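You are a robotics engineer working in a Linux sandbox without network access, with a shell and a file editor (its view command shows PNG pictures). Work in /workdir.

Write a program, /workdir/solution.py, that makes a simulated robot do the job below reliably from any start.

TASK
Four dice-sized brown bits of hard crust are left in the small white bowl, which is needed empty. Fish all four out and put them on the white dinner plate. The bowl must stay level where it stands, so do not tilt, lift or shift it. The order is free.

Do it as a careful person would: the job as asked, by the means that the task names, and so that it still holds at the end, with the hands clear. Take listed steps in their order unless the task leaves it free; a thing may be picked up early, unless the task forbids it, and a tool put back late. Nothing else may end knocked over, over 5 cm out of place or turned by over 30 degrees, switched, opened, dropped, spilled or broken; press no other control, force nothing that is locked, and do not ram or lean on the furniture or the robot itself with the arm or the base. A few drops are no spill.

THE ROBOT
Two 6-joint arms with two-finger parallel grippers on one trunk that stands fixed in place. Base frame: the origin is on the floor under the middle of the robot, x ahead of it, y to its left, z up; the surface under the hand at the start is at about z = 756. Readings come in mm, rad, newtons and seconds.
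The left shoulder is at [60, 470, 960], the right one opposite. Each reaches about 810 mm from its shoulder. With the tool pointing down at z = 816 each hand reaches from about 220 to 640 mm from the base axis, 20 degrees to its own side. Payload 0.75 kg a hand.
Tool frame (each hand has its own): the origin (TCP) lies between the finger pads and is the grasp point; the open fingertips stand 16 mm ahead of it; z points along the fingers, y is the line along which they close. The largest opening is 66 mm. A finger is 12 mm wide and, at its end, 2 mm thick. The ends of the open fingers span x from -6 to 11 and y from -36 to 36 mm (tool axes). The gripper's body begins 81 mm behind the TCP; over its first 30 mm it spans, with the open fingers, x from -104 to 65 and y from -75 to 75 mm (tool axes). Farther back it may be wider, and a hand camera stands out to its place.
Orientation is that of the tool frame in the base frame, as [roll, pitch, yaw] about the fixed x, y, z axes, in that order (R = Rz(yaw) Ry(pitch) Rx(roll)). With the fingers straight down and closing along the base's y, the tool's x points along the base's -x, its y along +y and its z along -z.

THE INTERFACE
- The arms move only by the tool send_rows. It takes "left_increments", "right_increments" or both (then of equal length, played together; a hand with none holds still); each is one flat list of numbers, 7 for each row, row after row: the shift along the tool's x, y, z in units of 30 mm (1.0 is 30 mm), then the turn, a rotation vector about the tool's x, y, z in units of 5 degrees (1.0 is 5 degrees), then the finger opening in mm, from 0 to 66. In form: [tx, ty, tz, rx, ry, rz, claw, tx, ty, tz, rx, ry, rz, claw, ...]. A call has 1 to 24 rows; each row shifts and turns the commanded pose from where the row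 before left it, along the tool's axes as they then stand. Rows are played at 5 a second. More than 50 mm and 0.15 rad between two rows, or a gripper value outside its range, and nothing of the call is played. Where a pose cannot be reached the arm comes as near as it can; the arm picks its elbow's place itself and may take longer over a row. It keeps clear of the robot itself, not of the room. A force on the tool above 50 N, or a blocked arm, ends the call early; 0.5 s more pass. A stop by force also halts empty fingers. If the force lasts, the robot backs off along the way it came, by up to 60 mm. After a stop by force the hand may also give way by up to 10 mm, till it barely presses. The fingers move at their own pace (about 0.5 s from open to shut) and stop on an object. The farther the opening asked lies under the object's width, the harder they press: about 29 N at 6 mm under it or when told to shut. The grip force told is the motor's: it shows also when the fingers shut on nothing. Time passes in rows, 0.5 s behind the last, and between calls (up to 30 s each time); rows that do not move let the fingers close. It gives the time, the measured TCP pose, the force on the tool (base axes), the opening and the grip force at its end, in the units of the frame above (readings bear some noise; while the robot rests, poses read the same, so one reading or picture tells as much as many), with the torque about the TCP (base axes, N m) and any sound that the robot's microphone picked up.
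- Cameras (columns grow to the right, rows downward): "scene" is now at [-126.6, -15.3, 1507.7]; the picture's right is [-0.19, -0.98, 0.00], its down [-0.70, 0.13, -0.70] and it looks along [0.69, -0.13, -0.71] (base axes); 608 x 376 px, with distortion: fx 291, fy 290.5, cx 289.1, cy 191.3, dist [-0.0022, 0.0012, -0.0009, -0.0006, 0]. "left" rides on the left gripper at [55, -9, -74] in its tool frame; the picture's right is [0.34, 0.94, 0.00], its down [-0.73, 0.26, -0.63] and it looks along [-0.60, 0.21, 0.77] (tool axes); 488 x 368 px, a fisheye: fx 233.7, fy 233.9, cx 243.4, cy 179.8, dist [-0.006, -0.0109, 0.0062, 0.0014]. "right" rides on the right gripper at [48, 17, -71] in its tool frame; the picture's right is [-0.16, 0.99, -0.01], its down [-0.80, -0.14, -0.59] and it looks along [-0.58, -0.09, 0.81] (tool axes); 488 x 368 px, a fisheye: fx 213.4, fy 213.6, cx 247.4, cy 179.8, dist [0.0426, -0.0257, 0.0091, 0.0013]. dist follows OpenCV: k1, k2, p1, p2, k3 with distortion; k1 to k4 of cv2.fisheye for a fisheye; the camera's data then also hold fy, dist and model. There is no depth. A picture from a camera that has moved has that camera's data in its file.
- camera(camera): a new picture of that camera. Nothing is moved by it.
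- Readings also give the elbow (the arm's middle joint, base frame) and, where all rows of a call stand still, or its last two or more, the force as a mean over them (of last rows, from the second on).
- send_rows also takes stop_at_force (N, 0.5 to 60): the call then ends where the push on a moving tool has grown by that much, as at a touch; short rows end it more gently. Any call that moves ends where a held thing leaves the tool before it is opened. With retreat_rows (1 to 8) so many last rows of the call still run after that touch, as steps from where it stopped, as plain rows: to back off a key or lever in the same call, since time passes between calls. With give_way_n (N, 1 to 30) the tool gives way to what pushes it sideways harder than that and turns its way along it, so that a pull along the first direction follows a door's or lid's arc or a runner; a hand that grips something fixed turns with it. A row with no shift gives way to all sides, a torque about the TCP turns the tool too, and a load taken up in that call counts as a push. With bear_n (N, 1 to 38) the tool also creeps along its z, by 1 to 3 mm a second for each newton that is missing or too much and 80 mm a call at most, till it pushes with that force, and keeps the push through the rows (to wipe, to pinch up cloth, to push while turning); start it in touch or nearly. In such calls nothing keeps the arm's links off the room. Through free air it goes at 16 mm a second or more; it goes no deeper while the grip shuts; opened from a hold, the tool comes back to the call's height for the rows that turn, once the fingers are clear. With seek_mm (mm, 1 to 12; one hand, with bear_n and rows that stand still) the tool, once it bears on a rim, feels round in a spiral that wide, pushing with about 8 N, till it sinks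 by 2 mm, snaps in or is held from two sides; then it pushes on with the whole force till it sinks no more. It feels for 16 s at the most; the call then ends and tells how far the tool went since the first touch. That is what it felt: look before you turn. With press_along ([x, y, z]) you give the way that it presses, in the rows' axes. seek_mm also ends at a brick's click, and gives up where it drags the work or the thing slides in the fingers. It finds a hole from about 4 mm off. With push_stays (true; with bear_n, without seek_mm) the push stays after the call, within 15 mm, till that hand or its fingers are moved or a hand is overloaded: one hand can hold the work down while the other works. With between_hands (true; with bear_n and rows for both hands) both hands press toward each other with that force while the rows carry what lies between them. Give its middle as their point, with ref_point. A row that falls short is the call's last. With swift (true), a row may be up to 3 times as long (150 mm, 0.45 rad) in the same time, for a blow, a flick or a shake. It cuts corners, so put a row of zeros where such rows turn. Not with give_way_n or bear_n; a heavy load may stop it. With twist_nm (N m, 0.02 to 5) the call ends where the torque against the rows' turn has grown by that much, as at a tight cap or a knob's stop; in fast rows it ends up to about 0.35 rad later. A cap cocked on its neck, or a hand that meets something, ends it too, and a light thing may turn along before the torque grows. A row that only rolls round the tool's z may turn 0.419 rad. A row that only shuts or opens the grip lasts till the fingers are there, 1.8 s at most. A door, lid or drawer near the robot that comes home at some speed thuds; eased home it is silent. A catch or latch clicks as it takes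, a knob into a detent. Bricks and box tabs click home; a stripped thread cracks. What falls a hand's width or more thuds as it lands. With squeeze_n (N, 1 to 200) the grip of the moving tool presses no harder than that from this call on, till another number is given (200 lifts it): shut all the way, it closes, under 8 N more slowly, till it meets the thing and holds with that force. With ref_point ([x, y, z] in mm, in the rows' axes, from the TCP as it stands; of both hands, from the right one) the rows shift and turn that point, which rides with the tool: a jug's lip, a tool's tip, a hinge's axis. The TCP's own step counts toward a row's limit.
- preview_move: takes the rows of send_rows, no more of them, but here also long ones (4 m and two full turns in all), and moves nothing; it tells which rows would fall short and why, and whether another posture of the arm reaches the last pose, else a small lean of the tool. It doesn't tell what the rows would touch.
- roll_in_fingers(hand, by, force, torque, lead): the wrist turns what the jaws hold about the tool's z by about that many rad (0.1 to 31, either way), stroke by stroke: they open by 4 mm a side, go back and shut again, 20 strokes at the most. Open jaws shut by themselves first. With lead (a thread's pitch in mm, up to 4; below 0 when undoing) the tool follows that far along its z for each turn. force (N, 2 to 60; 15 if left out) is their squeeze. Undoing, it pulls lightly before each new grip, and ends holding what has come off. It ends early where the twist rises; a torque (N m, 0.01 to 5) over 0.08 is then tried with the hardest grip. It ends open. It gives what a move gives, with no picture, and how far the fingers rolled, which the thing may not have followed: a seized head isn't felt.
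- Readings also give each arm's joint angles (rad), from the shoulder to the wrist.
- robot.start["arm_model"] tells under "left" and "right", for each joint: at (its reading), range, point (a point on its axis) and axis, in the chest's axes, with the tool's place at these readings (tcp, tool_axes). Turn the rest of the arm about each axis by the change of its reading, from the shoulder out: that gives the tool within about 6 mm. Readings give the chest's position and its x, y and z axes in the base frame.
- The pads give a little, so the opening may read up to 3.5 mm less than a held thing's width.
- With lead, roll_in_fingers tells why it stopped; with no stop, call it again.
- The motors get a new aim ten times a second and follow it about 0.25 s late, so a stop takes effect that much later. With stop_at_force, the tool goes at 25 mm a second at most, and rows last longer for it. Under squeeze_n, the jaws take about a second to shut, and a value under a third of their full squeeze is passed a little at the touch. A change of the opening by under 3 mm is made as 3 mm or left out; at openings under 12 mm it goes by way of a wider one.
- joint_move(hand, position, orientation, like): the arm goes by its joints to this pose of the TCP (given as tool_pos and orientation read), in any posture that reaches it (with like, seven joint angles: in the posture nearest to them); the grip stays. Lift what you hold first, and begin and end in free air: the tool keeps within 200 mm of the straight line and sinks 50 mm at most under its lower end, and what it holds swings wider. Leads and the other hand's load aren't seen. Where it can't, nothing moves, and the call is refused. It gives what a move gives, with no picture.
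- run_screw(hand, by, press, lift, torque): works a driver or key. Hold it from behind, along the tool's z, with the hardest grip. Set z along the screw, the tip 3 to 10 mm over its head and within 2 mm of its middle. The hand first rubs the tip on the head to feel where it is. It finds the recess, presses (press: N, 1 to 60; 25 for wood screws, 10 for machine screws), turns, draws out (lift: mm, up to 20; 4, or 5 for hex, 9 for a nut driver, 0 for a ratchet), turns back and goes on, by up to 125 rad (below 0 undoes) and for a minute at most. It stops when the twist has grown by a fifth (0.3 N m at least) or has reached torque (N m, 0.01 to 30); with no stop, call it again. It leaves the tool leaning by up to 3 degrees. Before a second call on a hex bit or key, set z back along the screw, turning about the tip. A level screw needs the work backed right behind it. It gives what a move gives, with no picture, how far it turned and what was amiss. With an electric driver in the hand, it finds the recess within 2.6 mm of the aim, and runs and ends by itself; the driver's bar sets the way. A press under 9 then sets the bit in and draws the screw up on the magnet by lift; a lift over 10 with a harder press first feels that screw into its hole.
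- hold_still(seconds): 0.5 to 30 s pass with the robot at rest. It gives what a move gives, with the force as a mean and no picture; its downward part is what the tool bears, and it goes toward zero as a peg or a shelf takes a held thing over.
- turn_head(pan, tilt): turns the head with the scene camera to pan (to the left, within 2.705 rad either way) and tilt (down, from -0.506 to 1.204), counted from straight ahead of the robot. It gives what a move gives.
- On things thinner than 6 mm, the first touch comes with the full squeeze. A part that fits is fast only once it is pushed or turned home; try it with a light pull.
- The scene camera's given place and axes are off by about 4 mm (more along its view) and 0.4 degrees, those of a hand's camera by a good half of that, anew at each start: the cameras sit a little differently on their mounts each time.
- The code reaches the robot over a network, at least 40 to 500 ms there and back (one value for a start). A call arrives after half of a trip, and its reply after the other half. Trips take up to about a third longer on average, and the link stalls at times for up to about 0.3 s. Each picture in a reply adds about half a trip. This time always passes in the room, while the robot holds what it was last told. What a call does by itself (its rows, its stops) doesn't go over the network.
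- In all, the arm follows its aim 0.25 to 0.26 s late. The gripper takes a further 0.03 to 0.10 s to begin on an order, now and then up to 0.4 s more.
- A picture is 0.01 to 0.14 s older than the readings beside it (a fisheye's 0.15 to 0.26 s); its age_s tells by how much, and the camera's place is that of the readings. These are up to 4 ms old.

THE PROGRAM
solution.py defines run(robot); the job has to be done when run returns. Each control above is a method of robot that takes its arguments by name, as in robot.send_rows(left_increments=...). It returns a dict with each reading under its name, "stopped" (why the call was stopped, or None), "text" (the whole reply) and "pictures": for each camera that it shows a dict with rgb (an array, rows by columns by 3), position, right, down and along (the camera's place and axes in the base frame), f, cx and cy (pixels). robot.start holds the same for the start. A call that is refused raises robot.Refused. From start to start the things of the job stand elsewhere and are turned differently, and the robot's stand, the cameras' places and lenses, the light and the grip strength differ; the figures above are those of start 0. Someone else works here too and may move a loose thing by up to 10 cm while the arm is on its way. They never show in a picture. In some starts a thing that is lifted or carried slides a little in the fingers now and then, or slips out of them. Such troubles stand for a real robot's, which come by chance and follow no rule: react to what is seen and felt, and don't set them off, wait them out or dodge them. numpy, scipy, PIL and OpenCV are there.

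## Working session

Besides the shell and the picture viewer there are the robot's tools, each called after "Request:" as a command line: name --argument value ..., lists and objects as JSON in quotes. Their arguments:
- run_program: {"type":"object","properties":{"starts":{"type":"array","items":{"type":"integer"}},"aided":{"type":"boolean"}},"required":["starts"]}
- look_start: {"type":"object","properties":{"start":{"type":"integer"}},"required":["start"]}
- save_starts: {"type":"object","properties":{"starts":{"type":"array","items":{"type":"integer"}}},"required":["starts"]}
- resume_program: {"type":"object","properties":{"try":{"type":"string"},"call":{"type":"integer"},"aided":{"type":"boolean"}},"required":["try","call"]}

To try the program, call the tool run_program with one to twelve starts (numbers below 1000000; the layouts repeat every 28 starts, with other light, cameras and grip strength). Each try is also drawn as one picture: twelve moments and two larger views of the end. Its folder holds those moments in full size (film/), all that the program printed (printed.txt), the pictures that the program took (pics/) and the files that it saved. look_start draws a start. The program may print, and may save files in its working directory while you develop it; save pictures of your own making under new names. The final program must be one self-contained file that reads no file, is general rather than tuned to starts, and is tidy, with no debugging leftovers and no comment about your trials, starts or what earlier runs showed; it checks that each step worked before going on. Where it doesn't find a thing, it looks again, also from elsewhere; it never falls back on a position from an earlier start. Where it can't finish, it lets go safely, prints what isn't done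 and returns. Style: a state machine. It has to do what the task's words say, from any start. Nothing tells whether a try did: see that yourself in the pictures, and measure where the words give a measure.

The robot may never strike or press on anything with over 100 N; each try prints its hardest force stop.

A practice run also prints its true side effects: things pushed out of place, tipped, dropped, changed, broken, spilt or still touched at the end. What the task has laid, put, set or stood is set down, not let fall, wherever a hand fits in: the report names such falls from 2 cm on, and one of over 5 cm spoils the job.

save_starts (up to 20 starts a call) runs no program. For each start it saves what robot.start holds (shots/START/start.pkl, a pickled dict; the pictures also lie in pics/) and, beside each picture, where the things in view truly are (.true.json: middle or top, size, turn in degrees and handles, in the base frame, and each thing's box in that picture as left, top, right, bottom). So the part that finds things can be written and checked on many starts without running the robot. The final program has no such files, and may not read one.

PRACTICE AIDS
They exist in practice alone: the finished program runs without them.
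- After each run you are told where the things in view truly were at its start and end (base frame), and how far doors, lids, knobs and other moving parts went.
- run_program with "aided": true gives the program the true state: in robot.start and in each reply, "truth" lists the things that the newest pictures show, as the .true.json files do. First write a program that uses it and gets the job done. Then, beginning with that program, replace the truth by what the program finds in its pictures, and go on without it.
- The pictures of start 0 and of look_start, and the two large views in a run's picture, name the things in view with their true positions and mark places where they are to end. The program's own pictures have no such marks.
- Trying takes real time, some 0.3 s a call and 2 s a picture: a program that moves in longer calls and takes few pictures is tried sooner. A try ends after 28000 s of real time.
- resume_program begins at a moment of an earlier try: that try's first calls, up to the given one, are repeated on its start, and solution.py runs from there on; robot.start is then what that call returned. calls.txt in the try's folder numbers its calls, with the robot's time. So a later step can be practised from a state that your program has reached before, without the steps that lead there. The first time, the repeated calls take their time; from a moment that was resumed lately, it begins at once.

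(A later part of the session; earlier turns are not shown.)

```bash
cd /workdir && cat src/a_head.py src/b_geometry.py src/c_vision.py
```

```text
"""Fish four bits of crust out of a small bowl and set them down on a dinner plate.

The scene camera finds the two dishes; the hand camera then measures the bowl and
guides the fingertips to each bit. Floors are found by touch. Lengths are in mm and
angles in rad throughout.
"""
from collections import Counter
from copy import copy
from dataclasses import dataclass, field, replace
from enum import Enum, auto
from functools import cache, cached_property

import cv2
import numpy as np
from scipy import ndimage
from scipy.optimize import least_squares, linear_sum_assignment
from scipy.spatial.transform import Rotation

# The robot.
JOINTS = [0, 1, 3, 4, 5, 6]
SHOULDER, ELBOW, WRIST = 1, 2, [3, 4]
JITTER = np.array([2.0, 3.0, 5.0, 2.5, 3.5, 3.0]) / 1000
LEAST_ELBOW_BEND = 0.68
MOST_ROLL = 2.8
TIP = np.array([3.0, 0.0, 16.0])
WIDE_OPEN = 66.0
# A hard grip would shoot a bit away, so it is pinched lightly, from close by and toward an
# opening that is not much too small for its breadth or its length.
SIDE_PINCH = 4.5
END_PINCH = 10.5
SQUEEZE = 4.0
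HARD_GRIP = 22.0
# Sections of a finger: height over its tip, back edge, front edge, thickness.
FINGER = np.array([(0, -5, 5.5, 1.2), (45, -24, 15.5, 22.2), (52, -27, 22, 25.3), (58, -30, 25, 25.3),
                   (68, -30, 23, 25.3), (90, -30, 20, 25.3)])
# Half the outline of the hand's underside (camera, rail, bracket), from the fingertips in tool axes.
PALM = np.array([(64, 0, -80), (64, 30, -80), (22, 35, -95), (22, 75, -95), (-35, 75, -95),
                 (-42, 35, -97), (-48, 35, -112), (-120, 35, -112), (-120, 0, -112)])

# Rough sizes, which serve only to begin the search.
TABLE = 760.0
BOWL_RADIUS = 69.0
BOWL_SHAPE = 0.76
PLATE_RADIUS = 92.0
PLATE_HEIGHT = 24.0
WALL = 6.5
BASE = 4.5
LIP = 5.5
BITS = 4
BIT_HEIGHT = 8.0
BIT_AREA = 170.0
# The height allowed for bulky things that stand near the dishes, and how far they may overhang.
TALL = 260.0
OVERHANG = 58.0

# Colours: the least light of anything pale, and what tells white from brown in logarithmic red, green, blue.
DARK = 65
PALE = np.float32([-0.5, -0.5, 1])

# Plans are weighed by a cost; an upright pinch across a bit with room all round costs nothing.
RAKE_COST = 5.5
MOST_COST = 150.0


# ---------------------------------------------------------------- geometry

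def unit(angle):
    return np.stack([np.cos(angle), np.sin(angle)], -1)


def bearing(vector):
    return np.arctan2(vector[..., 1], vector[..., 0])


def length(vector):
    return np.linalg.norm(vector, axis=-1)


def wrap(angle):
    return (angle + np.pi) % (2 * np.pi) - np.pi


def at_height(xy, z):
    xy = np.asarray(xy, float)
    return np.concatenate([xy, np.broadcast_to(z, xy.shape[:-1])[..., None]], -1)


def meet_level(eye, rays, z):
    return eye[:2] + rays[:, :2] * (z - eye[2]) / rays[:, 2:]


def grid(centre, half, step):
    axis = np.arange(-half, half + step / 2, step)
    return np.stack(np.meshgrid(axis, axis), -1) + centre


def disc(centre, radius, step):
    points = grid(centre, step * (radius // step), step).reshape(-1, 2)
    return points[length(points - centre) <= radius]


def turn(vector):
    return Rotation.from_rotvec(vector).as_matrix()


def turn_vector(matrix):
    return Rotation.from_matrix(matrix).as_rotvec()


def leaning(lean):
    """The turn that tips the upright toward lean, by the angle that is its length."""
    return turn(np.cross([0, 0, 1], at_height(lean, 0)))


def pointing_down(heading, lean=(0.0, 0.0)):
    """Tool axes with the hand camera looking along heading and the wrist leant toward lean."""
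    return leaning(lean) @ turn(np.multiply.outer(heading, [0, 0, 1])) @ np.diag([-1.0, 1.0, -1.0])


@dataclass
class Pose:
    """Where the middle of the fingertips is, and the tool's axes; or a whole stack of both."""
    tip: np.ndarray
    axes: np.ndarray

    def __getitem__(self, index):
        return Pose(self.tip[index], self.axes[index])

    @property
    def xy(self):
        return self.tip[..., :2]

    @property
    def z(self):
        return self.tip[..., 2]

    @property
    def lean(self):
        up = -self.axes[:, 2]
        return unit(bearing(up)) * np.arctan2(length(up[:2]), up[2])

    @property
    def heading(self):
        return bearing(-leaning(-self.lean) @ self.axes[:, 0])

    def place(self, points):
        return self.tip[..., None, :] + points @ np.swapaxes(self.axes, -1, -2)

    def at(self, z):
        return Pose(at_height(self.xy, z), self.axes)

    def angle_to(self, other):
        return np.arccos(np.clip(((self.axes * other.axes).sum((-1, -2)) - 1) / 2, -1, 1))

    def toward(self, other, part):
        return Pose(self.tip + part * (other.tip - self.tip),
                    self.axes @ turn(part * turn_vector(self.axes.T @ other.axes)))


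def finger_corners(opening, heights):
    """Corners of the fingers' sections in tool axes, by finger and height; the outer two come last."""
    back, front, thick = (np.interp(heights, FINGER[:, 0], column) for column in FINGER.T[1:])
    one = np.stack([np.stack([x, opening / 2 + y, -heights], -1)
                    for y in (0 * thick, thick) for x in (back, front)], 1)
    return np.array([one * [1, -1, 1], one])


def fingertips(opening):
    return finger_corners(opening, np.zeros(1)).reshape(-1, 3)


def finger_edges(opening):
    return finger_corners(opening, np.r_[0:36:12, 36:72:5, 75.0])[:, :, 2:].reshape(-1, 3)


@cache
def palm_edges():
    half = np.concatenate([np.linspace(a, b, int(length(b - a) / 12) + 1, endpoint=False)
                           for a, b in zip(PALM, PALM[1:])])
    return np.concatenate([half, half * [1, -1, 1]])


# ---------------------------------------------------------------- vision

class View:
    """One picture with its camera model."""

    def __init__(self, picture):
        rgb = np.asarray(picture["rgb"], np.float32)
        self.position = np.array(picture["position"], float)
        axes = np.array([picture["right"], picture["down"], picture["along"]], float).T
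        self.axes = Rotation.from_matrix(axes).as_matrix()
        self.focal = np.array([picture["f"], picture.get("fy", picture["f"])], float)
        self.middle = np.array([picture["cx"], picture["cy"]], float)
        self.dist = np.array(picture.get("dist", np.zeros(5)), float)
        self.fisheye = picture.get("model") == "fisheye"
        self.colour = np.log(cv2.GaussianBlur(rgb, (0, 0), 0.7) + 8)
        self.grey = self.colour.mean(2)
        self.pale = self.colour @ PALE
        self.light = rgb.max(2)
        self.hidden = np.float32(cv2.blur(self.light, (5, 5)) < 10)

    def project(self, points):
        x, y, z = np.moveaxis((points - self.position) @ self.axes, -1, 0)
        k = self.dist
        if self.fisheye:
            off = np.hypot(x, y) + 1e-9
            angle = np.arctan2(off, z)
            scale = angle * np.polyval([k[3], k[2], k[1], k[0], 1], angle ** 2) / off
            flat = [x * scale, y * scale]
        else:
            z = np.maximum(z, np.hypot(x, y) / 3 + 1e-9)
            x, y = x / z, y / z
            r2 = x * x + y * y
            scale = np.polyval([k[4], k[1], k[0], 1], r2)
            flat = [x * scale + 2 * k[2] * x * y + k[3] * (r2 + 2 * x * x),
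                    y * scale + 2 * k[3] * x * y + k[2] * (r2 + 2 * y * y)]
        return np.stack(flat, -1) * self.focal + self.middle

    def pixel_size(self, point):
        return length(point - self.position) / self.focal[0]

    def shows(self, pixels):
        return sample(self.hidden, pixels, 1.0) < 0.5


def sample(image, pixels, outside=None):
    mode = {"mode": "nearest"} if outside is None else {"mode": "constant", "cval": outside}
    return ndimage.map_coordinates(image, [pixels[..., 1], pixels[..., 0]], order=1, **mode)


def round_kernel(size):
    return cv2.getStructuringElement(cv2.MORPH_ELLIPSE, (int(size) | 1,) * 2)


def finger_mask(view, pose, opening):
    mask = np.zeros(view.light.shape, np.uint8)
    for sections in view.project(pose.place(finger_corners(opening, np.linspace(0, 90, 15)))):
        for pair in zip(sections, sections[1:]):
            cv2.fillConvexPoly(mask, cv2.convexHull(np.int32(np.concatenate(pair) * 16)), 1, shift=4)
    return np.float32(mask)


def finger_evidence(view, pose, opening, shifts):
    """How well the outline of the fingertips lies on dark-to-light edges, for each shift in pixels."""
    mask = cv2.GaussianBlur(finger_mask(view, pose, opening), (0, 0), 1.2)
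    points = np.argwhere(np.abs(mask - 0.5) < 0.18)[:, ::-1]
    points = points[length(points[:, None] - view.project(pose.place(fingertips(opening)))).min(1) < 16]
    inward = unit(bearing(np.stack([sample(slope, points) for slope in np.gradient(mask)[::-1]], -1)))
    inner, outer = (sample(view.grey, shifts[:, None] + points + gap * inward) for gap in (1.7, -0.7))
    return np.tanh((outer - inner) / 0.5).mean(1)


@dataclass
class Dish:
    """A round white dish; side is the height of its outside, if that shows, as a part of the radius."""
    xy: np.ndarray | None
    radius: float
    rim: float
    floor: float
    side: float = 0.0
    quality: float = 0.0

    def holds(self, xy):
        return length(xy - self.xy) < self.radius

    def hides(self, xy, eye):
        """Whether the dish stands between an eye and these places on the table."""
        parts = np.linspace(0, (self.rim + LIP - self.floor) / (eye[2] - self.floor), 6)
        return np.any([self.holds(xy + part * (eye[:2] - xy)) for part in parts], axis=0)

    def clearance(self, points, inside):
        """How far points are from the wall, for a hand that reaches inside or beside it."""
        out, over = length(points[..., :2] - self.xy), points[..., 2] - self.rim - LIP
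        beside = np.where(inside, self.radius - WALL + 0.04 * np.minimum(over, 0) - out, out - self.radius)
        return np.where(over > 0, np.hypot(np.maximum(beside, 0), over), beside).min(-1)


ROUGH_BOWL = Dish(None, BOWL_RADIUS, TABLE + BOWL_SHAPE * BOWL_RADIUS, TABLE + BASE, BOWL_SHAPE)
ROUGH_PLATE = Dish(None, PLATE_RADIUS, TABLE + PLATE_HEIGHT, TABLE + BASE)


def outline(view, dish, xy, radius, count):
    """Directions, scales and heights of the dish's outline: its rim, or its foot where its side shows."""
    out = unit(np.linspace(0, 2 * np.pi, count, endpoint=False))
    beyond = (view.position[:2] - xy) @ out.T - radius
    drop = dish.side * radius
    foot = beyond * drop > 0.03 * radius * (view.position[2] - dish.rim)
    return out, np.where(foot, 0.97, 1.0), np.where(foot, dish.rim - drop, dish.rim)


def outline_score(view, dish, centres, radius):
    out, scale, z = outline(view, dish, centres, radius, 32)
    inner, outer = (view.project(at_height(centres[:, None] + out * (radius * scale + gap)[..., None], z))
                    for gap in (-8, 8))
    seen = view.shows(inner) & view.shows(outer)
    white, light = sample(view.pale, inner), sample(view.light, inner)
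    edge = white - sample(view.pale, outer) - 0.5 * np.abs(white - np.median(white, axis=1, keepdims=True))
    counts = seen & (light > 0.4 * np.median(view.light[view.light > DARK]))
    return (np.clip(edge / 0.12, -0.3, 1) * counts).sum(1) / np.maximum(seen.sum(1), 14)


def rim_edges(view, dish, reach):
    """Where white ends, on spokes across the outline; also how many spokes are in view."""
    out, scale, z = outline(view, dish, dish.xy, dish.radius, 120)
    pixel = view.pixel_size(at_height(dish.xy, dish.rim))
    radii = dish.radius * scale[:, None] + np.arange(-reach - 3 * pixel, reach + 3 * pixel, pixel / 4)
    pixels = view.project(at_height(dish.xy + out[:, None] * radii[..., None], z[:, None]))
    fall = -16 * ndimage.gaussian_filter1d(sample(view.pale, pixels), 4, axis=1, order=1, mode="nearest")
    best = np.arange(len(out)), np.argmax(fall, axis=1)
    seen = ndimage.minimum_filter1d(view.shows(pixels), 17, axis=1)[best]
    good = seen & (fall[best] > 0.06) & (sample(view.light, pixels[:, 0]) > DARK)
    return (dish.xy + out * radii[best][:, None])[good], scale[good], seen.sum()


def fit_dish(view, dish, resize):
    pixel = view.pixel_size(at_height(dish.xy, dish.rim))
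    for reach in (10, 6, 3):
        points, scale, seen = rim_edges(view, dish, reach)
        if len(points) < 16:
            return replace(dish, quality=0.0)
        fit = least_squares(lambda v: length(points - dish.xy - v[:2]) - (dish.radius + v[2:].sum()) * scale,
                            np.zeros(2 + resize), loss="cauchy", f_scale=max(pixel, reach / 4))
        quality = np.sum(np.abs(fit.fun) < 1.5 + pixel) / max(seen, 48)
        dish = replace(dish, xy=dish.xy + fit.x[:2], radius=dish.radius + fit.x[2:].sum(), quality=quality)
    return dish


def find_dish(view, dish, centres, spread=0.0):
    """The best match for the dish round the given centres, its size free by the part spread; or None."""
    radii = np.unique(dish.radius * (1 + spread * np.array([-0.5, 0, 0.5])))
    scores = np.array([outline_score(view, dish, centres, radius) for radius in radii])
    score, size = scores.max(0), scores.argmax(0)
    found, merit = None, 0.0
    for _ in range(4):
        best = np.argmax(score)
        if score[best] < 0.25:
            break
        fit = fit_dish(view, replace(dish, xy=centres[best], radius=radii[size[best]]), spread > 0)
        if abs(fit.radius / dish.radius - 1) <= spread and fit.quality > 0.45 and fit.quality * score[best] > merit:
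            found, merit = fit, fit.quality * score[best]
        score[length(centres - centres[best]) < dish.radius / 2] = 0
    return found


def has_moved(view, dish):
    points, _, seen = rim_edges(view, dish, 12)
    return seen > 12 and len(points) < 0.5 * seen


@dataclass
class Bit:
    """The points of a bit's footprint, and the plans that were tried on it."""
    points: np.ndarray
    attempts: list = field(default_factory=list)

    @cached_property
    def xy(self):
        return self.points.mean(0)

    @cached_property
    def direction(self):
        _, (first, second), angle = cv2.minAreaRect(np.float32(self.points))
        box = np.radians(angle + 90 * (second > first))
        spread = bearing(np.linalg.eigh(np.cov(self.points.T))[1][:, 1])
        return bearing(unit(2 * box) + unit(2 * spread)) / 2

    @cached_property
    def stubby(self):
        """From 0 for a slender bit to 1 for a short or broad one, whose ends give a better hold than its sides."""
        long, broad = np.sqrt(12 * np.linalg.eigvalsh(np.cov(self.points.T)))[::-1]
        tile = np.interp(broad, [8.8, 9.8], [0, 1]) * np.interp(long / broad, [1.58, 1.72], [1, 0])
        return max(tile, np.interp(long, [14.8, 15.8], [1, 0]))

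    def between_fingers(self, frame):
        """The middle and the width of the part that lies between fingers which close along frame[1]."""
        along, across = frame @ (self.points - self.xy).T
        across = across[np.abs(along) < 7]
        return self.xy + frame[1] * (across.max() + across.min()) / 2, np.ptp(across) + 1.2


def recognise(bits, earlier):
    """Hands on what was tried to the bits of a new picture, most of which lie where they lay."""
    moves = np.reshape([length(bit.xy - old.xy) for bit in bits for old in earlier], (len(bits), len(earlier)))
    for new, old in zip(*linear_sum_assignment(np.sqrt(moves))):
        bits[new].attempts = earlier[old].attempts
    return bits


def split_bits(mask, xy, step):
    """The patches of a mask; one that is too large for a single bit is cut across its length."""
    labels, count = ndimage.label(mask)
    bits = []
    for label in range(1, count + 1):
        patch = Bit(xy[labels == label])
        size = len(patch.points) * step ** 2 / BIT_AREA
        if 0.25 < size < BITS + 1:
            order = np.argsort(patch.points @ unit(patch.direction))
            bits += [Bit(part) for part in np.array_split(patch.points[order], max(int(size + 0.4), 1))]
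    return bits


def find_bits(view, image, centre, radius, floor):
    """Small patches that are low in the image; a footprint is what the outlines at two heights share."""
    step = 0.5
    xy = grid(centre, radius, step)
    low, high = (view.project(at_height(xy, floor + part * BIT_HEIGHT)) for part in (0.3, 0.7))
    level = np.maximum(sample(image, low), sample(image, high))
    seen = view.shows(low) & (length(xy - centre) < radius)
    smooth = np.float32(np.where(seen, ndimage.uniform_filter(level, 5), -9))
    depth = (cv2.morphologyEx(smooth, cv2.MORPH_CLOSE, round_kernel(24 / step)) - level) * seen
    peak = ndimage.maximum_filter(ndimage.uniform_filter(depth, 9), 17)
    mask = ndimage.binary_fill_holes((depth > 0.5 * peak) & (peak > 0.14))
    return split_bits(ndimage.binary_opening(mask, iterations=3), xy, step)


def bits_in(view, dish, floor):
    """Brown things on white china."""
    bits = find_bits(view, view.pale, dish.xy, dish.radius - 9, floor)
    return [bit for bit in bits if length(bit.xy - dish.xy) < dish.radius - 13]


def sharp_slopes(colour, bare):
    """The colours' slopes along x and y without those of soft shadows, measured by the wood's own spread."""
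    bare = bare[..., None, None]
    slopes = bare * np.stack([ndimage.gaussian_filter(colour, (1, 1, 0), by) for by in ((0, 1, 0), (1, 0, 0))], -1)
    slopes -= bare * ndimage.gaussian_filter(slopes, (3, 3, 0, 0))
    usual = np.concatenate(np.moveaxis(slopes[bare[..., 0, 0]], -1, 0))
    usual = usual[length(usual) <= np.percentile(length(usual), 85)]
    return np.linalg.inv(np.linalg.cholesky(np.cov(usual.T) + 1e-6 * np.eye(3))) @ slopes


def fit_box(slopes, middle):
    """The bit-sized rectangle near a cell of the slopes that has most edge under its sides, and how much."""
    spots, inner = disc(middle, 7, 1.2), grid(np.zeros(2), 12, 0.5).reshape(-1, 2)
    sizes = np.array([(long, broad) for long in (7, 8.5, 10, 11.5) for broad in (4.8, 6.2)])
    best, most = None, -1.0
    for angle in np.radians(np.arange(0, 180, 10)):
        frame, score = unit(angle + np.array([0, np.pi / 2])), 0.0
        for k in (0, 1):
            side = np.roll(np.c_[np.ones(6), np.linspace(-0.8, 0.8, 6)], k, 1)
            points = spots[:, None, None] + (np.r_[side, -side] * sizes[:, None]) @ frame
            score += np.log1p(sample(length(slopes @ frame[k]), points)).mean(2) / 2
        if score.max() > most:
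            spot, size = np.unravel_index(np.argmax(score), score.shape)
            best, most = spots[spot] + inner[(np.abs(inner) < sizes[size]).all(1)] @ frame, score.max()
    return best, np.expm1(most)


def bits_on_table(view, centre, radius, table, dishes):
    """Small brownish things with sharp edges and bare table round them."""
    xy = grid(centre, radius + 30, 1.0)
    pixels = view.project(at_height(xy, table + BIT_HEIGHT / 2))
    seen = view.shows(pixels) & ~np.any([dish.hides(xy, view.position) for dish in dishes], axis=0)
    if seen.sum() < 10 * BIT_AREA:
        return []
    colour = np.stack([sample(view.colour[..., k], pixels) for k in range(3)], -1)
    tint = colour - colour.mean(2, keepdims=True)
    wood = np.median(tint[seen & (tint @ PALE <= np.median(tint[seen] @ PALE))], axis=0)
    foreign = ~seen | (length(tint - wood) > 0.45 * length(wood))
    bulky = ndimage.binary_dilation(ndimage.binary_opening(foreign, round_kernel(19)), iterations=12, mask=foreign)
    bare = ~ndimage.binary_dilation(bulky | ~seen, round_kernel(9))
    if bare.sum() < 10 * BIT_AREA:
        return []
    slopes = sharp_slopes(colour, bare)
    steep = length(length(slopes))
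    busy = np.expm1(ndimage.gaussian_filter(np.log1p(steep), 6))
    bits = []
    for cell in zip(*np.nonzero((busy == ndimage.maximum_filter(busy, 19)) & (busy > 4.5))):
        off = length(xy - xy[cell])
        core, ring = off < 7, np.abs(off - 19) < 3
        if length(xy[cell] - centre) < radius and bare[core].all() and bare[ring].mean() > 0.5:
            points, edge = fit_box(slopes, np.array(cell[::-1]))
            brownish = np.median(length(tint[core] - wood)) < max(0.3, 0.75 * length(wood))
            if brownish and edge > max(7, 2.6 * np.median(steep[ring & bare])):
                bits.append(Bit(points + xy[0, 0]))
    return bits
```

```bash
cd /workdir && cat src/d_arm.py src/e_plan.py
```

```text
# ---------------------------------------------------------------- the arm

class Interrupted(Exception):
    """A move ended early or could not be made."""


class Kinematics:
    """The arm's links, at first as the robot describes them."""

    def __init__(self, start, side):
        model = start["arm_model"][side]
        chest, chest_axes = np.array(start["chest position"]), np.array(start["chest axes"])
        self.zero = np.array(model["at"])[JOINTS]
        self.limits = np.array(model["range"])[JOINTS]
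        self.points = np.array(model["point"])[JOINTS] @ chest_axes + chest
        self.directions = np.array(model["axis"])[JOINTS] @ chest_axes
        self.directions /= length(self.directions)[:, None]
        self.axes = Rotation.from_matrix((np.array(model["tool_axes"]) @ chest_axes).T).as_matrix()
        self.tip = np.array(model["tcp"]) @ chest_axes + chest + self.axes @ TIP
        stretched, points, _ = self.chain(np.array([0, 0, LEAST_ELBOW_BEND, 0, 0, 0]))
        self.shoulder = at_height(points[0, :2], points[1, 2])
        self.reach = length(points[4] - self.shoulder)
        self.hand_length = length(stretched.tip - points[4])

    def chain(self, joints):
        rotation, shift, points, directions = np.eye(3), np.zeros(3), [], []
        steps = turn(self.directions * (joints - self.zero)[:, None])
        for point, direction, step in zip(self.points, self.directions, steps):
            points.append(rotation @ point + shift)
            directions.append(rotation @ direction)
            shift = shift + rotation @ (point - step @ point)
            rotation = rotation @ step
        return Pose(rotation @ self.tip + shift, rotation @ self.axes), np.array(points), np.array(directions)

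    def solve(self, goal, joints):
        """Joint angles for a pose, near the given ones."""
        for _ in range(40):
            pose, points, directions = self.chain(joints)
            error = np.r_[goal.tip - pose.tip, turn_vector(goal.axes @ pose.axes.T)]
            jacobian = np.c_[np.cross(directions, pose.tip - points), directions].T
            change = np.linalg.lstsq(jacobian, error, rcond=None)[0]
            size = np.abs(change).max()
            joints = np.clip(joints + change * 0.4 / max(size, 0.4), *self.limits.T)
            if size < 1e-5:
                return joints
        raise Interrupted("out of reach")

    def levers(self, joints):
        """How far the fingertips move for a turn of each joint."""
        pose, points, directions = self.chain(joints)
        return np.cross(directions, pose.tip - points)

    def correct(self, joints, tilt):
        """Shifts the joints' zeros so that the hand leans by tilt more about its fingertips at these readings."""
        pose = self.chain(joints)[0]
        self.zero[:5] -= (self.solve(Pose(pose.tip, leaning(tilt) @ pose.axes), joints) - joints)[:5]

    def outward(self, xy):
        return bearing(xy - self.shoulder[:2])

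    def overreach(self, pose):
        wrist = pose.tip - self.hand_length * pose.axes[..., 2]
        return length(wrist - self.shoulder) - self.reach

    def within_reach(self, pose, ahead=0.0):
        """The pose leant toward the shoulder as far as the arm's length asks, about a point ahead of the tips."""
        pivot, inward = pose.tip + ahead * pose.axes[:, 2], -unit(self.outward(pose.xy))
        for _ in range(16):
            excess = min(self.overreach(pose) / (self.hand_length + ahead), 0.1)
            if excess < 0.001:
                break
            axes = leaning(excess * inward) @ pose.axes
            pose = Pose(pivot - ahead * axes[:, 2], axes)
        return pose

    def upright(self, xy, z, heading, ahead=0.0):
        outward = self.outward(xy)
        heading = outward + np.clip(wrap(heading - outward), -MOST_ROLL, MOST_ROLL)
        return self.within_reach(Pose(at_height(xy, z), pointing_down(heading)), ahead)

    def roll(self, pose):
        return wrap(pose.heading - self.outward(pose.xy))

    def line(self, start, goal, parts):
        """Poses on the straight way, turning the way round that keeps the wrist off its stop."""
        first, last = (np.r_[pose.tip, self.roll(pose), pose.lean] for pose in (start, goal))
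        way = first + np.outer(parts, last - first)
        return Pose(way[:, :3], pointing_down(self.outward(way[:, :2]) + way[:, 3], way[:, 4:]))


class Friction:
    """Where the joints come to rest: at aim + lag turning forward, at aim + lag + play turning back.

    Both figures are refined from the readings by a small Kalman filter for each joint.
    """

    def __init__(self, model):
        self.model = model
        self.figures = np.array([[-3.3, 6.6], [-6, 43], [-11, 17], [-3, 6], [-3, 12], [-2.5, 5]]) / 1000
        spread = np.array([[3, 2], [6, 8], [7, 5], [3, 2], [4, 3], [3, 2]]) / 1000
        self.doubt = np.array([np.diag(row ** 2) for row in spread])

    def weights(self, joints, direction):
        wrist = self.model.chain(joints)[1][4]
        load = np.ones(6)
        load[SHOULDER] = 0.15 + 0.85 * length(wrist[:2] - self.model.shoulder[:2]) / 520
        return np.c_[np.ones(6), load * (1 - direction) / 2]

    def lag(self, joints, direction):
        return (self.weights(joints, direction) * self.figures).sum(1)

    def learn(self, joints, direction, surprise):
        weights = self.weights(joints, direction)
        for i in np.flatnonzero(direction):
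            self.doubt[i] += np.diag([0.4 * JITTER[i], 0.2 * JITTER[i]]) ** 2
            link = self.doubt[i] @ weights[i]
            variance = weights[i] @ link + JITTER[i] ** 2
            limit = 3 * np.sqrt(variance)
            self.figures[i] += link / variance * np.clip(surprise[i], -limit, limit)
            self.doubt[i] -= np.outer(link, link) / variance


@dataclass
class Shot:
    """A hand camera's picture as it is told, with the readings that go with it."""
    view: View
    joints: np.ndarray
    opening: float


class Arm:
    """One arm with its gripper and camera. told is the arm as the robot takes it to be, model as it is."""

    def __init__(self, robot, side):
        self.robot, self.side = robot, side
        self.told, self.model = Kinematics(robot.start, side), Kinematics(robot.start, side)
        self.model.limits[ELBOW, 0] = LEAST_ELBOW_BEND / 2
        self.friction = Friction(self.told)
        self.joints, self.opening, self.grip_force = self.read(robot.start)
        self.aim, self.aim_lost = self.joints.copy(), np.zeros(6, bool)
        self.direction = np.zeros(6)
        self.pressed = 0.0
        self.claw = WIDE_OPEN
        self.camera_shift, self.evidence = np.zeros(3), 0.0

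    def read(self, reply):
        axes = Rotation.from_euler("xyz", reply[f"{self.side}_orientation"]).as_matrix()
        pose = Pose(np.array(reply[f"{self.side}_tool_pos"]) + axes @ TIP, axes)
        joints = self.told.solve(pose, np.array(reply[f"{self.side}_joint angles"])[JOINTS])
        return joints, reply[f"{self.side}_opening"], reply[f"{self.side}_grip_force"]

    @property
    def pose(self):
        return self.model.chain(self.joints)[0]

    @property
    def pinching(self):
        return self.claw in (SIDE_PINCH, END_PINCH)

    @property
    def holding(self):
        return self.pinching and self.opening > self.claw + 0.3 and self.grip_force > 1

    def shoot(self):
        shot = Shot(View(self.robot.camera(camera=self.side)["pictures"][self.side]), self.joints, self.opening)
        if not self.pinching:
            self.refine_mount(shot)
        return shot

    def refine_mount(self, shot):
        """Where the fingers show in the pictures tells how the camera sits on its mount."""
        view, told = copy(shot.view), self.told.chain(shot.joints)[0]
        sight, shifts = told.tip - view.position, disc(np.zeros(2), 20, 1.0)
        advances, evidence = np.outer(np.arange(-10, 15, 1.5), sight / length(sight)), []
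        for advance in advances:
            view.position = shot.view.position + advance
            evidence.append(finger_evidence(view, told, shot.opening, shifts))
        self.evidence += np.maximum(evidence, 0) ** 2
        along, across = np.unravel_index(np.argmax(self.evidence), self.evidence.shape)
        view.position = shot.view.position + advances[along]
        self.camera_shift = (advances[along] - view.pixel_size(told.tip) * view.axes[:, :2] @ shifts[across]) @ told.axes

    def camera(self, shot):
        """The true place and axes of the hand camera."""
        told, pose = self.told.chain(shot.joints)[0], self.model.chain(shot.joints)[0]
        return (pose.tip + pose.axes @ ((shot.view.position - told.tip) @ told.axes + self.camera_shift),
                pose.axes @ told.axes.T @ shot.view.axes)

    def develop(self, shot):
        view = copy(shot.view)
        view.position, view.axes = self.camera(shot)
        fingers = finger_mask(view, self.model.chain(shot.joints)[0], shot.opening)
        view.hidden = cv2.dilate(np.maximum(view.hidden, fingers), round_kernel(3))
        return view

    def look(self):
        return self.develop(self.shoot())

    def play(self, aims, rest=0, **options):
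        rows, last = [], self.told.chain(self.aim)[0]
        for aim in aims:
            first, goal = last, self.told.chain(aim)[0]
            parts = int(max(length(goal.tip - first.tip) / 45, first.angle_to(goal) / 0.145)) + 1
            for part in range(1, parts + 1):
                pose = first.toward(goal, part / parts)
                shift = last.axes.T @ (pose.tip - last.tip - (pose.axes - last.axes) @ TIP)
                rows.append([*shift / 30, *np.degrees(turn_vector(last.axes.T @ pose.axes)) / 5, self.claw])
                last = pose
            self.aim = aim.copy()
        rows += [[0] * 6 + [self.claw]] * rest
        for first in range(0, len(rows), 24):
            numbers = [float(value) for row in rows[first:first + 24] for value in row]
            try:
                reply = self.robot.send_rows(**{f"{self.side}_increments": numbers}, **options)
                self.joints, self.opening, self.grip_force = self.read(reply)
                trouble = reply["stopped"] or next((key for key in reply if "out of reach" in key), None)
            except self.robot.Refused as refusal:
                trouble = f"refused: {refusal}"
            if trouble:
                self.aim, self.aim_lost[:], self.direction[:] = self.joints.copy(), True, 0
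                raise Interrupted(trouble)

    def follow(self, path, rest, free):
        """Runs through a list of joint angles; free says that nothing can be touched on the way."""
        direction, turned_at, lag, aims = np.zeros(6), self.joints, self.joints - self.aim, []
        for joints in path:
            moves = np.abs(joints - turned_at) > 0.4 * JITTER
            direction = np.where(moves, np.sign(joints - turned_at), direction)
            turned_at = np.where(moves, joints, turned_at)
            lag = np.where(direction != 0, self.friction.lag(joints, direction), lag)
            aims.append(joints - lag)
        self.play(aims, rest)
        self.direction = np.where(direction != 0, direction, self.direction)
        if free:
            surprise = self.joints - self.aim - self.friction.lag(self.joints, direction)
            found = self.aim_lost & (direction != 0)
            self.aim[found] += surprise[found]
            self.aim_lost &= ~found
            self.friction.learn(self.joints, direction * ~found, surprise)

    def move(self, goal, speed=120.0, rest=0, free=True, ceiling=None):
        """Goes straight to a pose; ceiling gives for each place the height to stay under."""
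        model, start, joints, path = self.model, self.pose, self.joints, []
        angle = np.hypot(model.roll(goal) - model.roll(start), 2 * length(goal.lean - start.lean))
        count = int(5 * max(length(goal.tip - start.tip) / speed, angle / 0.6)) + 1
        for pose in model.line(start, goal, (1 - np.cos(np.pi * np.arange(1, count + 1) / count)) / 2):
            pose = model.within_reach(pose.at(min(pose.z, ceiling(pose.xy))) if ceiling else pose)
            joints = model.solve(pose, joints)
            path.append(joints)
        self.follow(path, rest, free)

    def rise(self, z, speed=120.0):
        if self.pose.z < z - 5:
            self.move(self.model.within_reach(self.pose.at(z)), speed)

    def grip(self, opening, gently=True):
        self.claw = float(min(opening, WIDE_OPEN))
        self.play([], rest=1, squeeze_n=SQUEEZE if gently else 200)

    def nudge(self, lift, strain, xy=None):
        """A small step: the shoulder lifts the fingertips, the wrist steers them to xy, the elbow rests.

        strain says how far the shoulder's friction is taken up: 1 is about to rise, -1 about to sink.
        """
        levers, change, direction = self.model.levers(self.joints), np.zeros(6), self.direction.copy()
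        change[SHOULDER] = lift / levers[SHOULDER, 2]
        direction[[SHOULDER, ELBOW]] = strain * np.sign(levers[SHOULDER, 2]), 0
        direction[WRIST] = 0
        if xy is not None:
            miss = xy - self.pose.xy
            for joint, angle in zip(WRIST, np.linalg.lstsq(levers[WRIST, :2].T, miss, rcond=0.2)[0]):
                if abs(angle) > JITTER[joint]:
                    change[joint], direction[joint] = 0.7 * angle, np.sign(angle)
        slack = self.friction.lag(self.joints, self.direction) - self.friction.lag(self.joints, direction)
        self.direction = direction
        self.play([self.aim + change + slack])

    def creep_down(self, goal, felt=False):
        """Steps down to a floor that was felt or is expected at the goal, steering only while clear of it.

        A floor shows in that the hand is held up for longer than the shoulder's friction explains.
        """
        levers = self.model.levers(self.joints)
        xy = goal.xy + 2 * levers[SHOULDER, :2] / levers[SHOULDER, 2]
        step = 1.4 * max(1, abs(levers[SHOULDER, 2]) / 440) ** 2
        stalls, moving = 0, False
        self.nudge(0, -1, None if felt else xy)
        while self.pose.z > goal.z - 20:
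            before = self.joints
            self.nudge(-step, -1, xy if self.pose.z > goal.z + 3 and not (stalls or felt) else None)
            sunk = (levers[:, 2] * (before - self.joints))[[SHOULDER, ELBOW]].sum()
            stalls = 0 if sunk > 0.35 * step else stalls + 1
            moving |= not stalls
            if stalls >= (2 if moving else 4) or felt and self.pose.z < goal.z + 0.4:
                self.pressed = min(stalls, 2) * step
                return
        raise Interrupted("no floor was felt")

    def lift_off(self, height):
        """Lifts the fingertips off what they touch with the shoulder alone, so that they do not scrape."""
        z = self.pose.z
        self.nudge(self.pressed + height, 0.6)
        self.pressed = 0.0
        for _ in range(12):
            if self.pose.z > z + height:
                break
            self.nudge(1.2 + height / 2, 0.6)
        self.direction[SHOULDER] = np.sign(self.direction[SHOULDER])

    def skim(self, stroke):
        """Sweeps the fingertips along a floor. They rise a little all the way, so as not to jam what they push."""
        count, movers = int(length(stroke) / 4) + 1, [SHOULDER, *WRIST]
        step, change, aims = at_height(stroke, 2.4) / count, np.zeros(6), []
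        for _ in range(count):
            change[movers] += np.linalg.lstsq(self.model.levers(self.joints + change)[movers].T, step, rcond=0.08)[0]
            aims.append(self.aim + change)
        self.play(aims)


# ---------------------------------------------------------------- planning

def shortfall(value, wanted, scale):
    return (np.maximum(wanted - value, 0) / scale) ** 2


class Clutter:
    """Bulky things beyond the bowl that stay dark in all pictures. They are taken to be tall."""
    HALF, STEP = 660.0, 6.0

    def __init__(self, views, bowl, plate, table):
        self.centre, self.top = (bowl.xy + plate.xy) / 2, table + TALL
        xy, eye = grid(self.centre, self.HALF, self.STEP), views[0].position
        light = np.max([sample(view.light, view.project(at_height(xy, table)), 255) for view in views], axis=0)
        dark = light < 0.5 * np.percentile(light[length(xy - self.centre) < 250], 70)
        dark &= (length(xy - eye[:2]) > length(bowl.xy - eye[:2]) + 20) & ~bowl.holds(xy) & ~plate.holds(xy)
        bulky = ndimage.binary_opening(dark, round_kernel(5))
        bulky[0, 0] = True
        self.distance = ndimage.distance_transform_edt(~bulky) * self.STEP
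        # A part that overhangs can only be where the camera does not see through to something light.
        scales = 1 - np.linspace(0.6, 1, 5) * TALL / (eye[2] - table)
        aloft = np.min([scale * self.beside(eye[:2] + (xy - eye[:2]) / scale) for scale in scales], axis=0)
        self.distance = np.clip(aloft, self.distance - OVERHANG, self.distance)
        self.distance -= ndimage.distance_transform_edt(self.distance < 1) * self.STEP / 2

    def beside(self, xy):
        return sample(self.distance, (xy - self.centre + self.HALF) / self.STEP)

    def clearance(self, points):
        return np.where(points[..., 2] > self.top, np.inf, self.beside(points[..., :2])).min(-1)


@dataclass
class Plan:
    """How to get at a bit: the pose with a fingertip on the floor, and the opening to come down with.

    With a stroke, the shut fingers rake the bit that far; without, they pinch it.
    """
    bit: Bit
    floor: float
    pose: Pose
    width: float
    opening: float
    stroke: np.ndarray | None
    cost: float
    slipped: bool = False

    @cached_property
    def pinch(self):
        return END_PINCH if abs(np.sin(self.pose.heading - self.bit.direction)) > 0.8 else SIDE_PINCH

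    @property
    def snug(self):
        """The opening from which the pinch begins."""
        return max(1.15 * self.width, self.pinch + 8.1)


class Planner:
    """Chooses poses in which the whole hand keeps clear of the dishes and the clutter."""

    def __init__(self, arm, bowl, plate, clutter):
        self.arm, self.bowl, self.plate, self.clutter = arm, bowl, plate, clutter

    def room(self, poses, opening):
        fingers, palm = poses.place(finger_edges(opening)), poses.place(palm_edges())
        gaps = [palm[..., 2].min(-1) - self.plate.rim]
        for dish in (self.bowl, self.plate):
            gaps += [dish.clearance(fingers, dish.holds(poses.xy)[..., None]),
                     dish.clearance(palm, False)]
        return np.min(gaps, axis=0)

    def headroom(self, poses):
        edges = palm_edges()[::2]
        return self.clutter.clearance(poses.place(np.concatenate([edges, edges - [0, 0, 45]])))

    def pose_cost(self, poses, headings, opening):
        model = self.arm.model
        room, headroom = self.room(poses, opening), self.headroom(poses)
        roll = wrap(headings - model.outward(poses.xy))
        cost = (shortfall(room, 6, 1.5) + shortfall(headroom, 45, 12) + 40 * (headroom < 18)
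                + shortfall(-model.overreach(poses), 25, 20)
                + 0.25 * np.abs(roll - model.roll(self.arm.pose)))
        possible = (room > 1) & (headroom > -20) & (np.abs(roll) < MOST_ROLL) & (model.overreach(poses) < 1)
        return np.where(possible, cost, np.inf)

    @staticmethod
    def tried(bit, heading, raking):
        """What it costs to repeat an attempt that left the bit at this place, or a hold that slipped."""
        cost = 0.0
        for plan in bit.attempts:
            if length(plan.bit.xy - bit.xy) < 14 and raking == (plan.stroke is not None):
                cost += 2 + 5 * np.cos(heading - plan.pose.heading) ** 2
            if plan.slipped and not raking:
                cost += 9 * np.cos(heading - bit.direction - plan.pose.heading + plan.bit.direction) ** 2
        return cost

    def choices(self, bit, others, heading, leans):
        """Place, width, opening, stroke and the cost at each lean, for all that can be done at this heading."""
        frame = unit(heading + np.array([0, np.pi / 2]))
        xy, width = bit.between_fingers(frame)

        def crowding(middle, half):
            return sum(shortfall(np.max(np.abs((other.points[::7] - middle) @ frame.T) - half, axis=1).min(), 4, 2)
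                       for other in others)

        askew = abs(wrap(2 * (heading - bit.direction))) / 2
        by_sides = 10 * bit.stubby + (askew / 0.36) ** 2
        by_ends = 4.5 * (1 - bit.stubby) + ((np.pi / 2 - askew) / 0.24) ** 2
        cost = (min(by_sides, by_ends) + self.tried(bit, heading, False)
                + (leans[:, 0] / (0.3 - 0.1 * askew)) ** 2 + (leans[:, 1] * (width + 9) / 1.6) ** 2)
        for spare in (13, 10, 7):
            opening = width + spare
            yield xy, width, opening, None, cost + shortfall(spare, 13, 4) + crowding(xy, [8, opening / 2 + 4])
        aside, inward = frame @ (self.bowl.xy - xy)
        if self.bowl.holds(xy) and abs(inward) > 16:
            push = np.sign(inward) * frame[1]
            cost = (RAKE_COST + (aside / 12) ** 2 + self.tried(bit, heading, True)
                    + (length(leans - [0, 0.25 * np.sign(inward)]) / 0.25) ** 2
                    + crowding(xy + inward * frame[1] / 2, [10, (abs(inward) + width) / 2]))
            for gap in (5.5, 3.0, 0.5, -2.0, -4.5):
                yield xy - (width / 2 + gap) * push, width, 0.0, abs(inward) * push, cost + shortfall(gap, 5.5, 3)

    def plan(self, bit, others, floor, stay=False):
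        """The best way to get at the bit, or None; stay asks for one near the hand's present turn."""
        leans, best, least = disc(np.zeros(2), 0.62, 0.05), None, MOST_COST
        for heading in self.arm.pose.heading + np.radians(np.arange(-15, 16, 5) if stay else np.arange(0, 360, 10)):
            axes = pointing_down(heading, leans @ unit(heading + np.array([0, np.pi / 2])))
            for xy, width, opening, stroke, cost in self.choices(bit, others, heading, leans):
                worth = cost < least
                if worth.any():
                    dip = (fingertips(opening) @ axes[worth, 2].T).min(0)
                    poses = Pose(at_height(xy + 0.9 * BIT_HEIGHT * axes[worth, :2, 2], floor - dip), axes[worth])
                    cost = cost[worth] + self.pose_cost(poses, heading, opening)
                    cost[self.arm.model.overreach(poses.at(floor + 28)) > 0] = np.inf
                    if cost.min() < least:
                        least = cost.min()
                        best = Plan(bit, floor, poses[np.argmin(cost)], width, opening, stroke, least)
        return best

    def best_plan(self, bits, floor):
        plans = [self.plan(bit, [other for other in bits if other is not bit], floor) for bit in bits]
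        return min(filter(None, plans), key=lambda plan: plan.cost, default=None)

    def route(self, goal, lowest):
        """The poses to pass on the way to the goal: round the clutter if that will do, else over it."""
        model, start = self.arm.model, self.arm.pose
        wanted = min(self.headroom(start), self.headroom(goal), 32) - 5
        across = unit(bearing(goal.xy - start.xy) + np.pi / 2)
        for z in np.linspace(lowest, self.clutter.top, 7):
            first, last = (model.within_reach(pose.at(max(z, pose.z))) for pose in (start, goal))
            middle = first.toward(last, 0.5)
            detours = [[model.upright(middle.xy + side * across, middle.z, end.heading)]
                       for side in (0, 35, -35, 70, -70) for end in (last, first)]
            for detour in [[]] + detours:
                way = [first, *detour, last]
                if all(self.headroom(model.line(*leg, np.linspace(0, 1, 24))).min() > wanted for leg in zip(way, way[1:])):
                    return way[int(z < start.z + 8):-1] + [last] * int(z > goal.z + 8) + [goal]
        raise Interrupted("no clear way")

    def placing(self, dish, taken):
        """A pose on the flat of a dish, away from the places that are taken; or None."""
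        headings = self.arm.pose.heading + np.radians(np.arange(0, 360, 10))
        best, least = None, np.inf
        for xy in disc(dish.xy, 0.34 * dish.radius, 6.0):
            lean = self.arm.model.upright(xy, dish.floor + 25, 0.0).lean
            poses = Pose(np.tile(at_height(xy, dish.floor), (len(headings), 1)), pointing_down(headings, lean))
            cost = (self.pose_cost(poses, headings, self.arm.opening) + (length(lean) / 0.3) ** 2
                    + ((length(xy - dish.xy) - 24) / 12) ** 2
                    + sum(shortfall(length(xy - other), 36, 4) for other in taken))
            if cost.min() < least:
                best, least = poses[np.argmin(cost)], cost.min()
        return best
```

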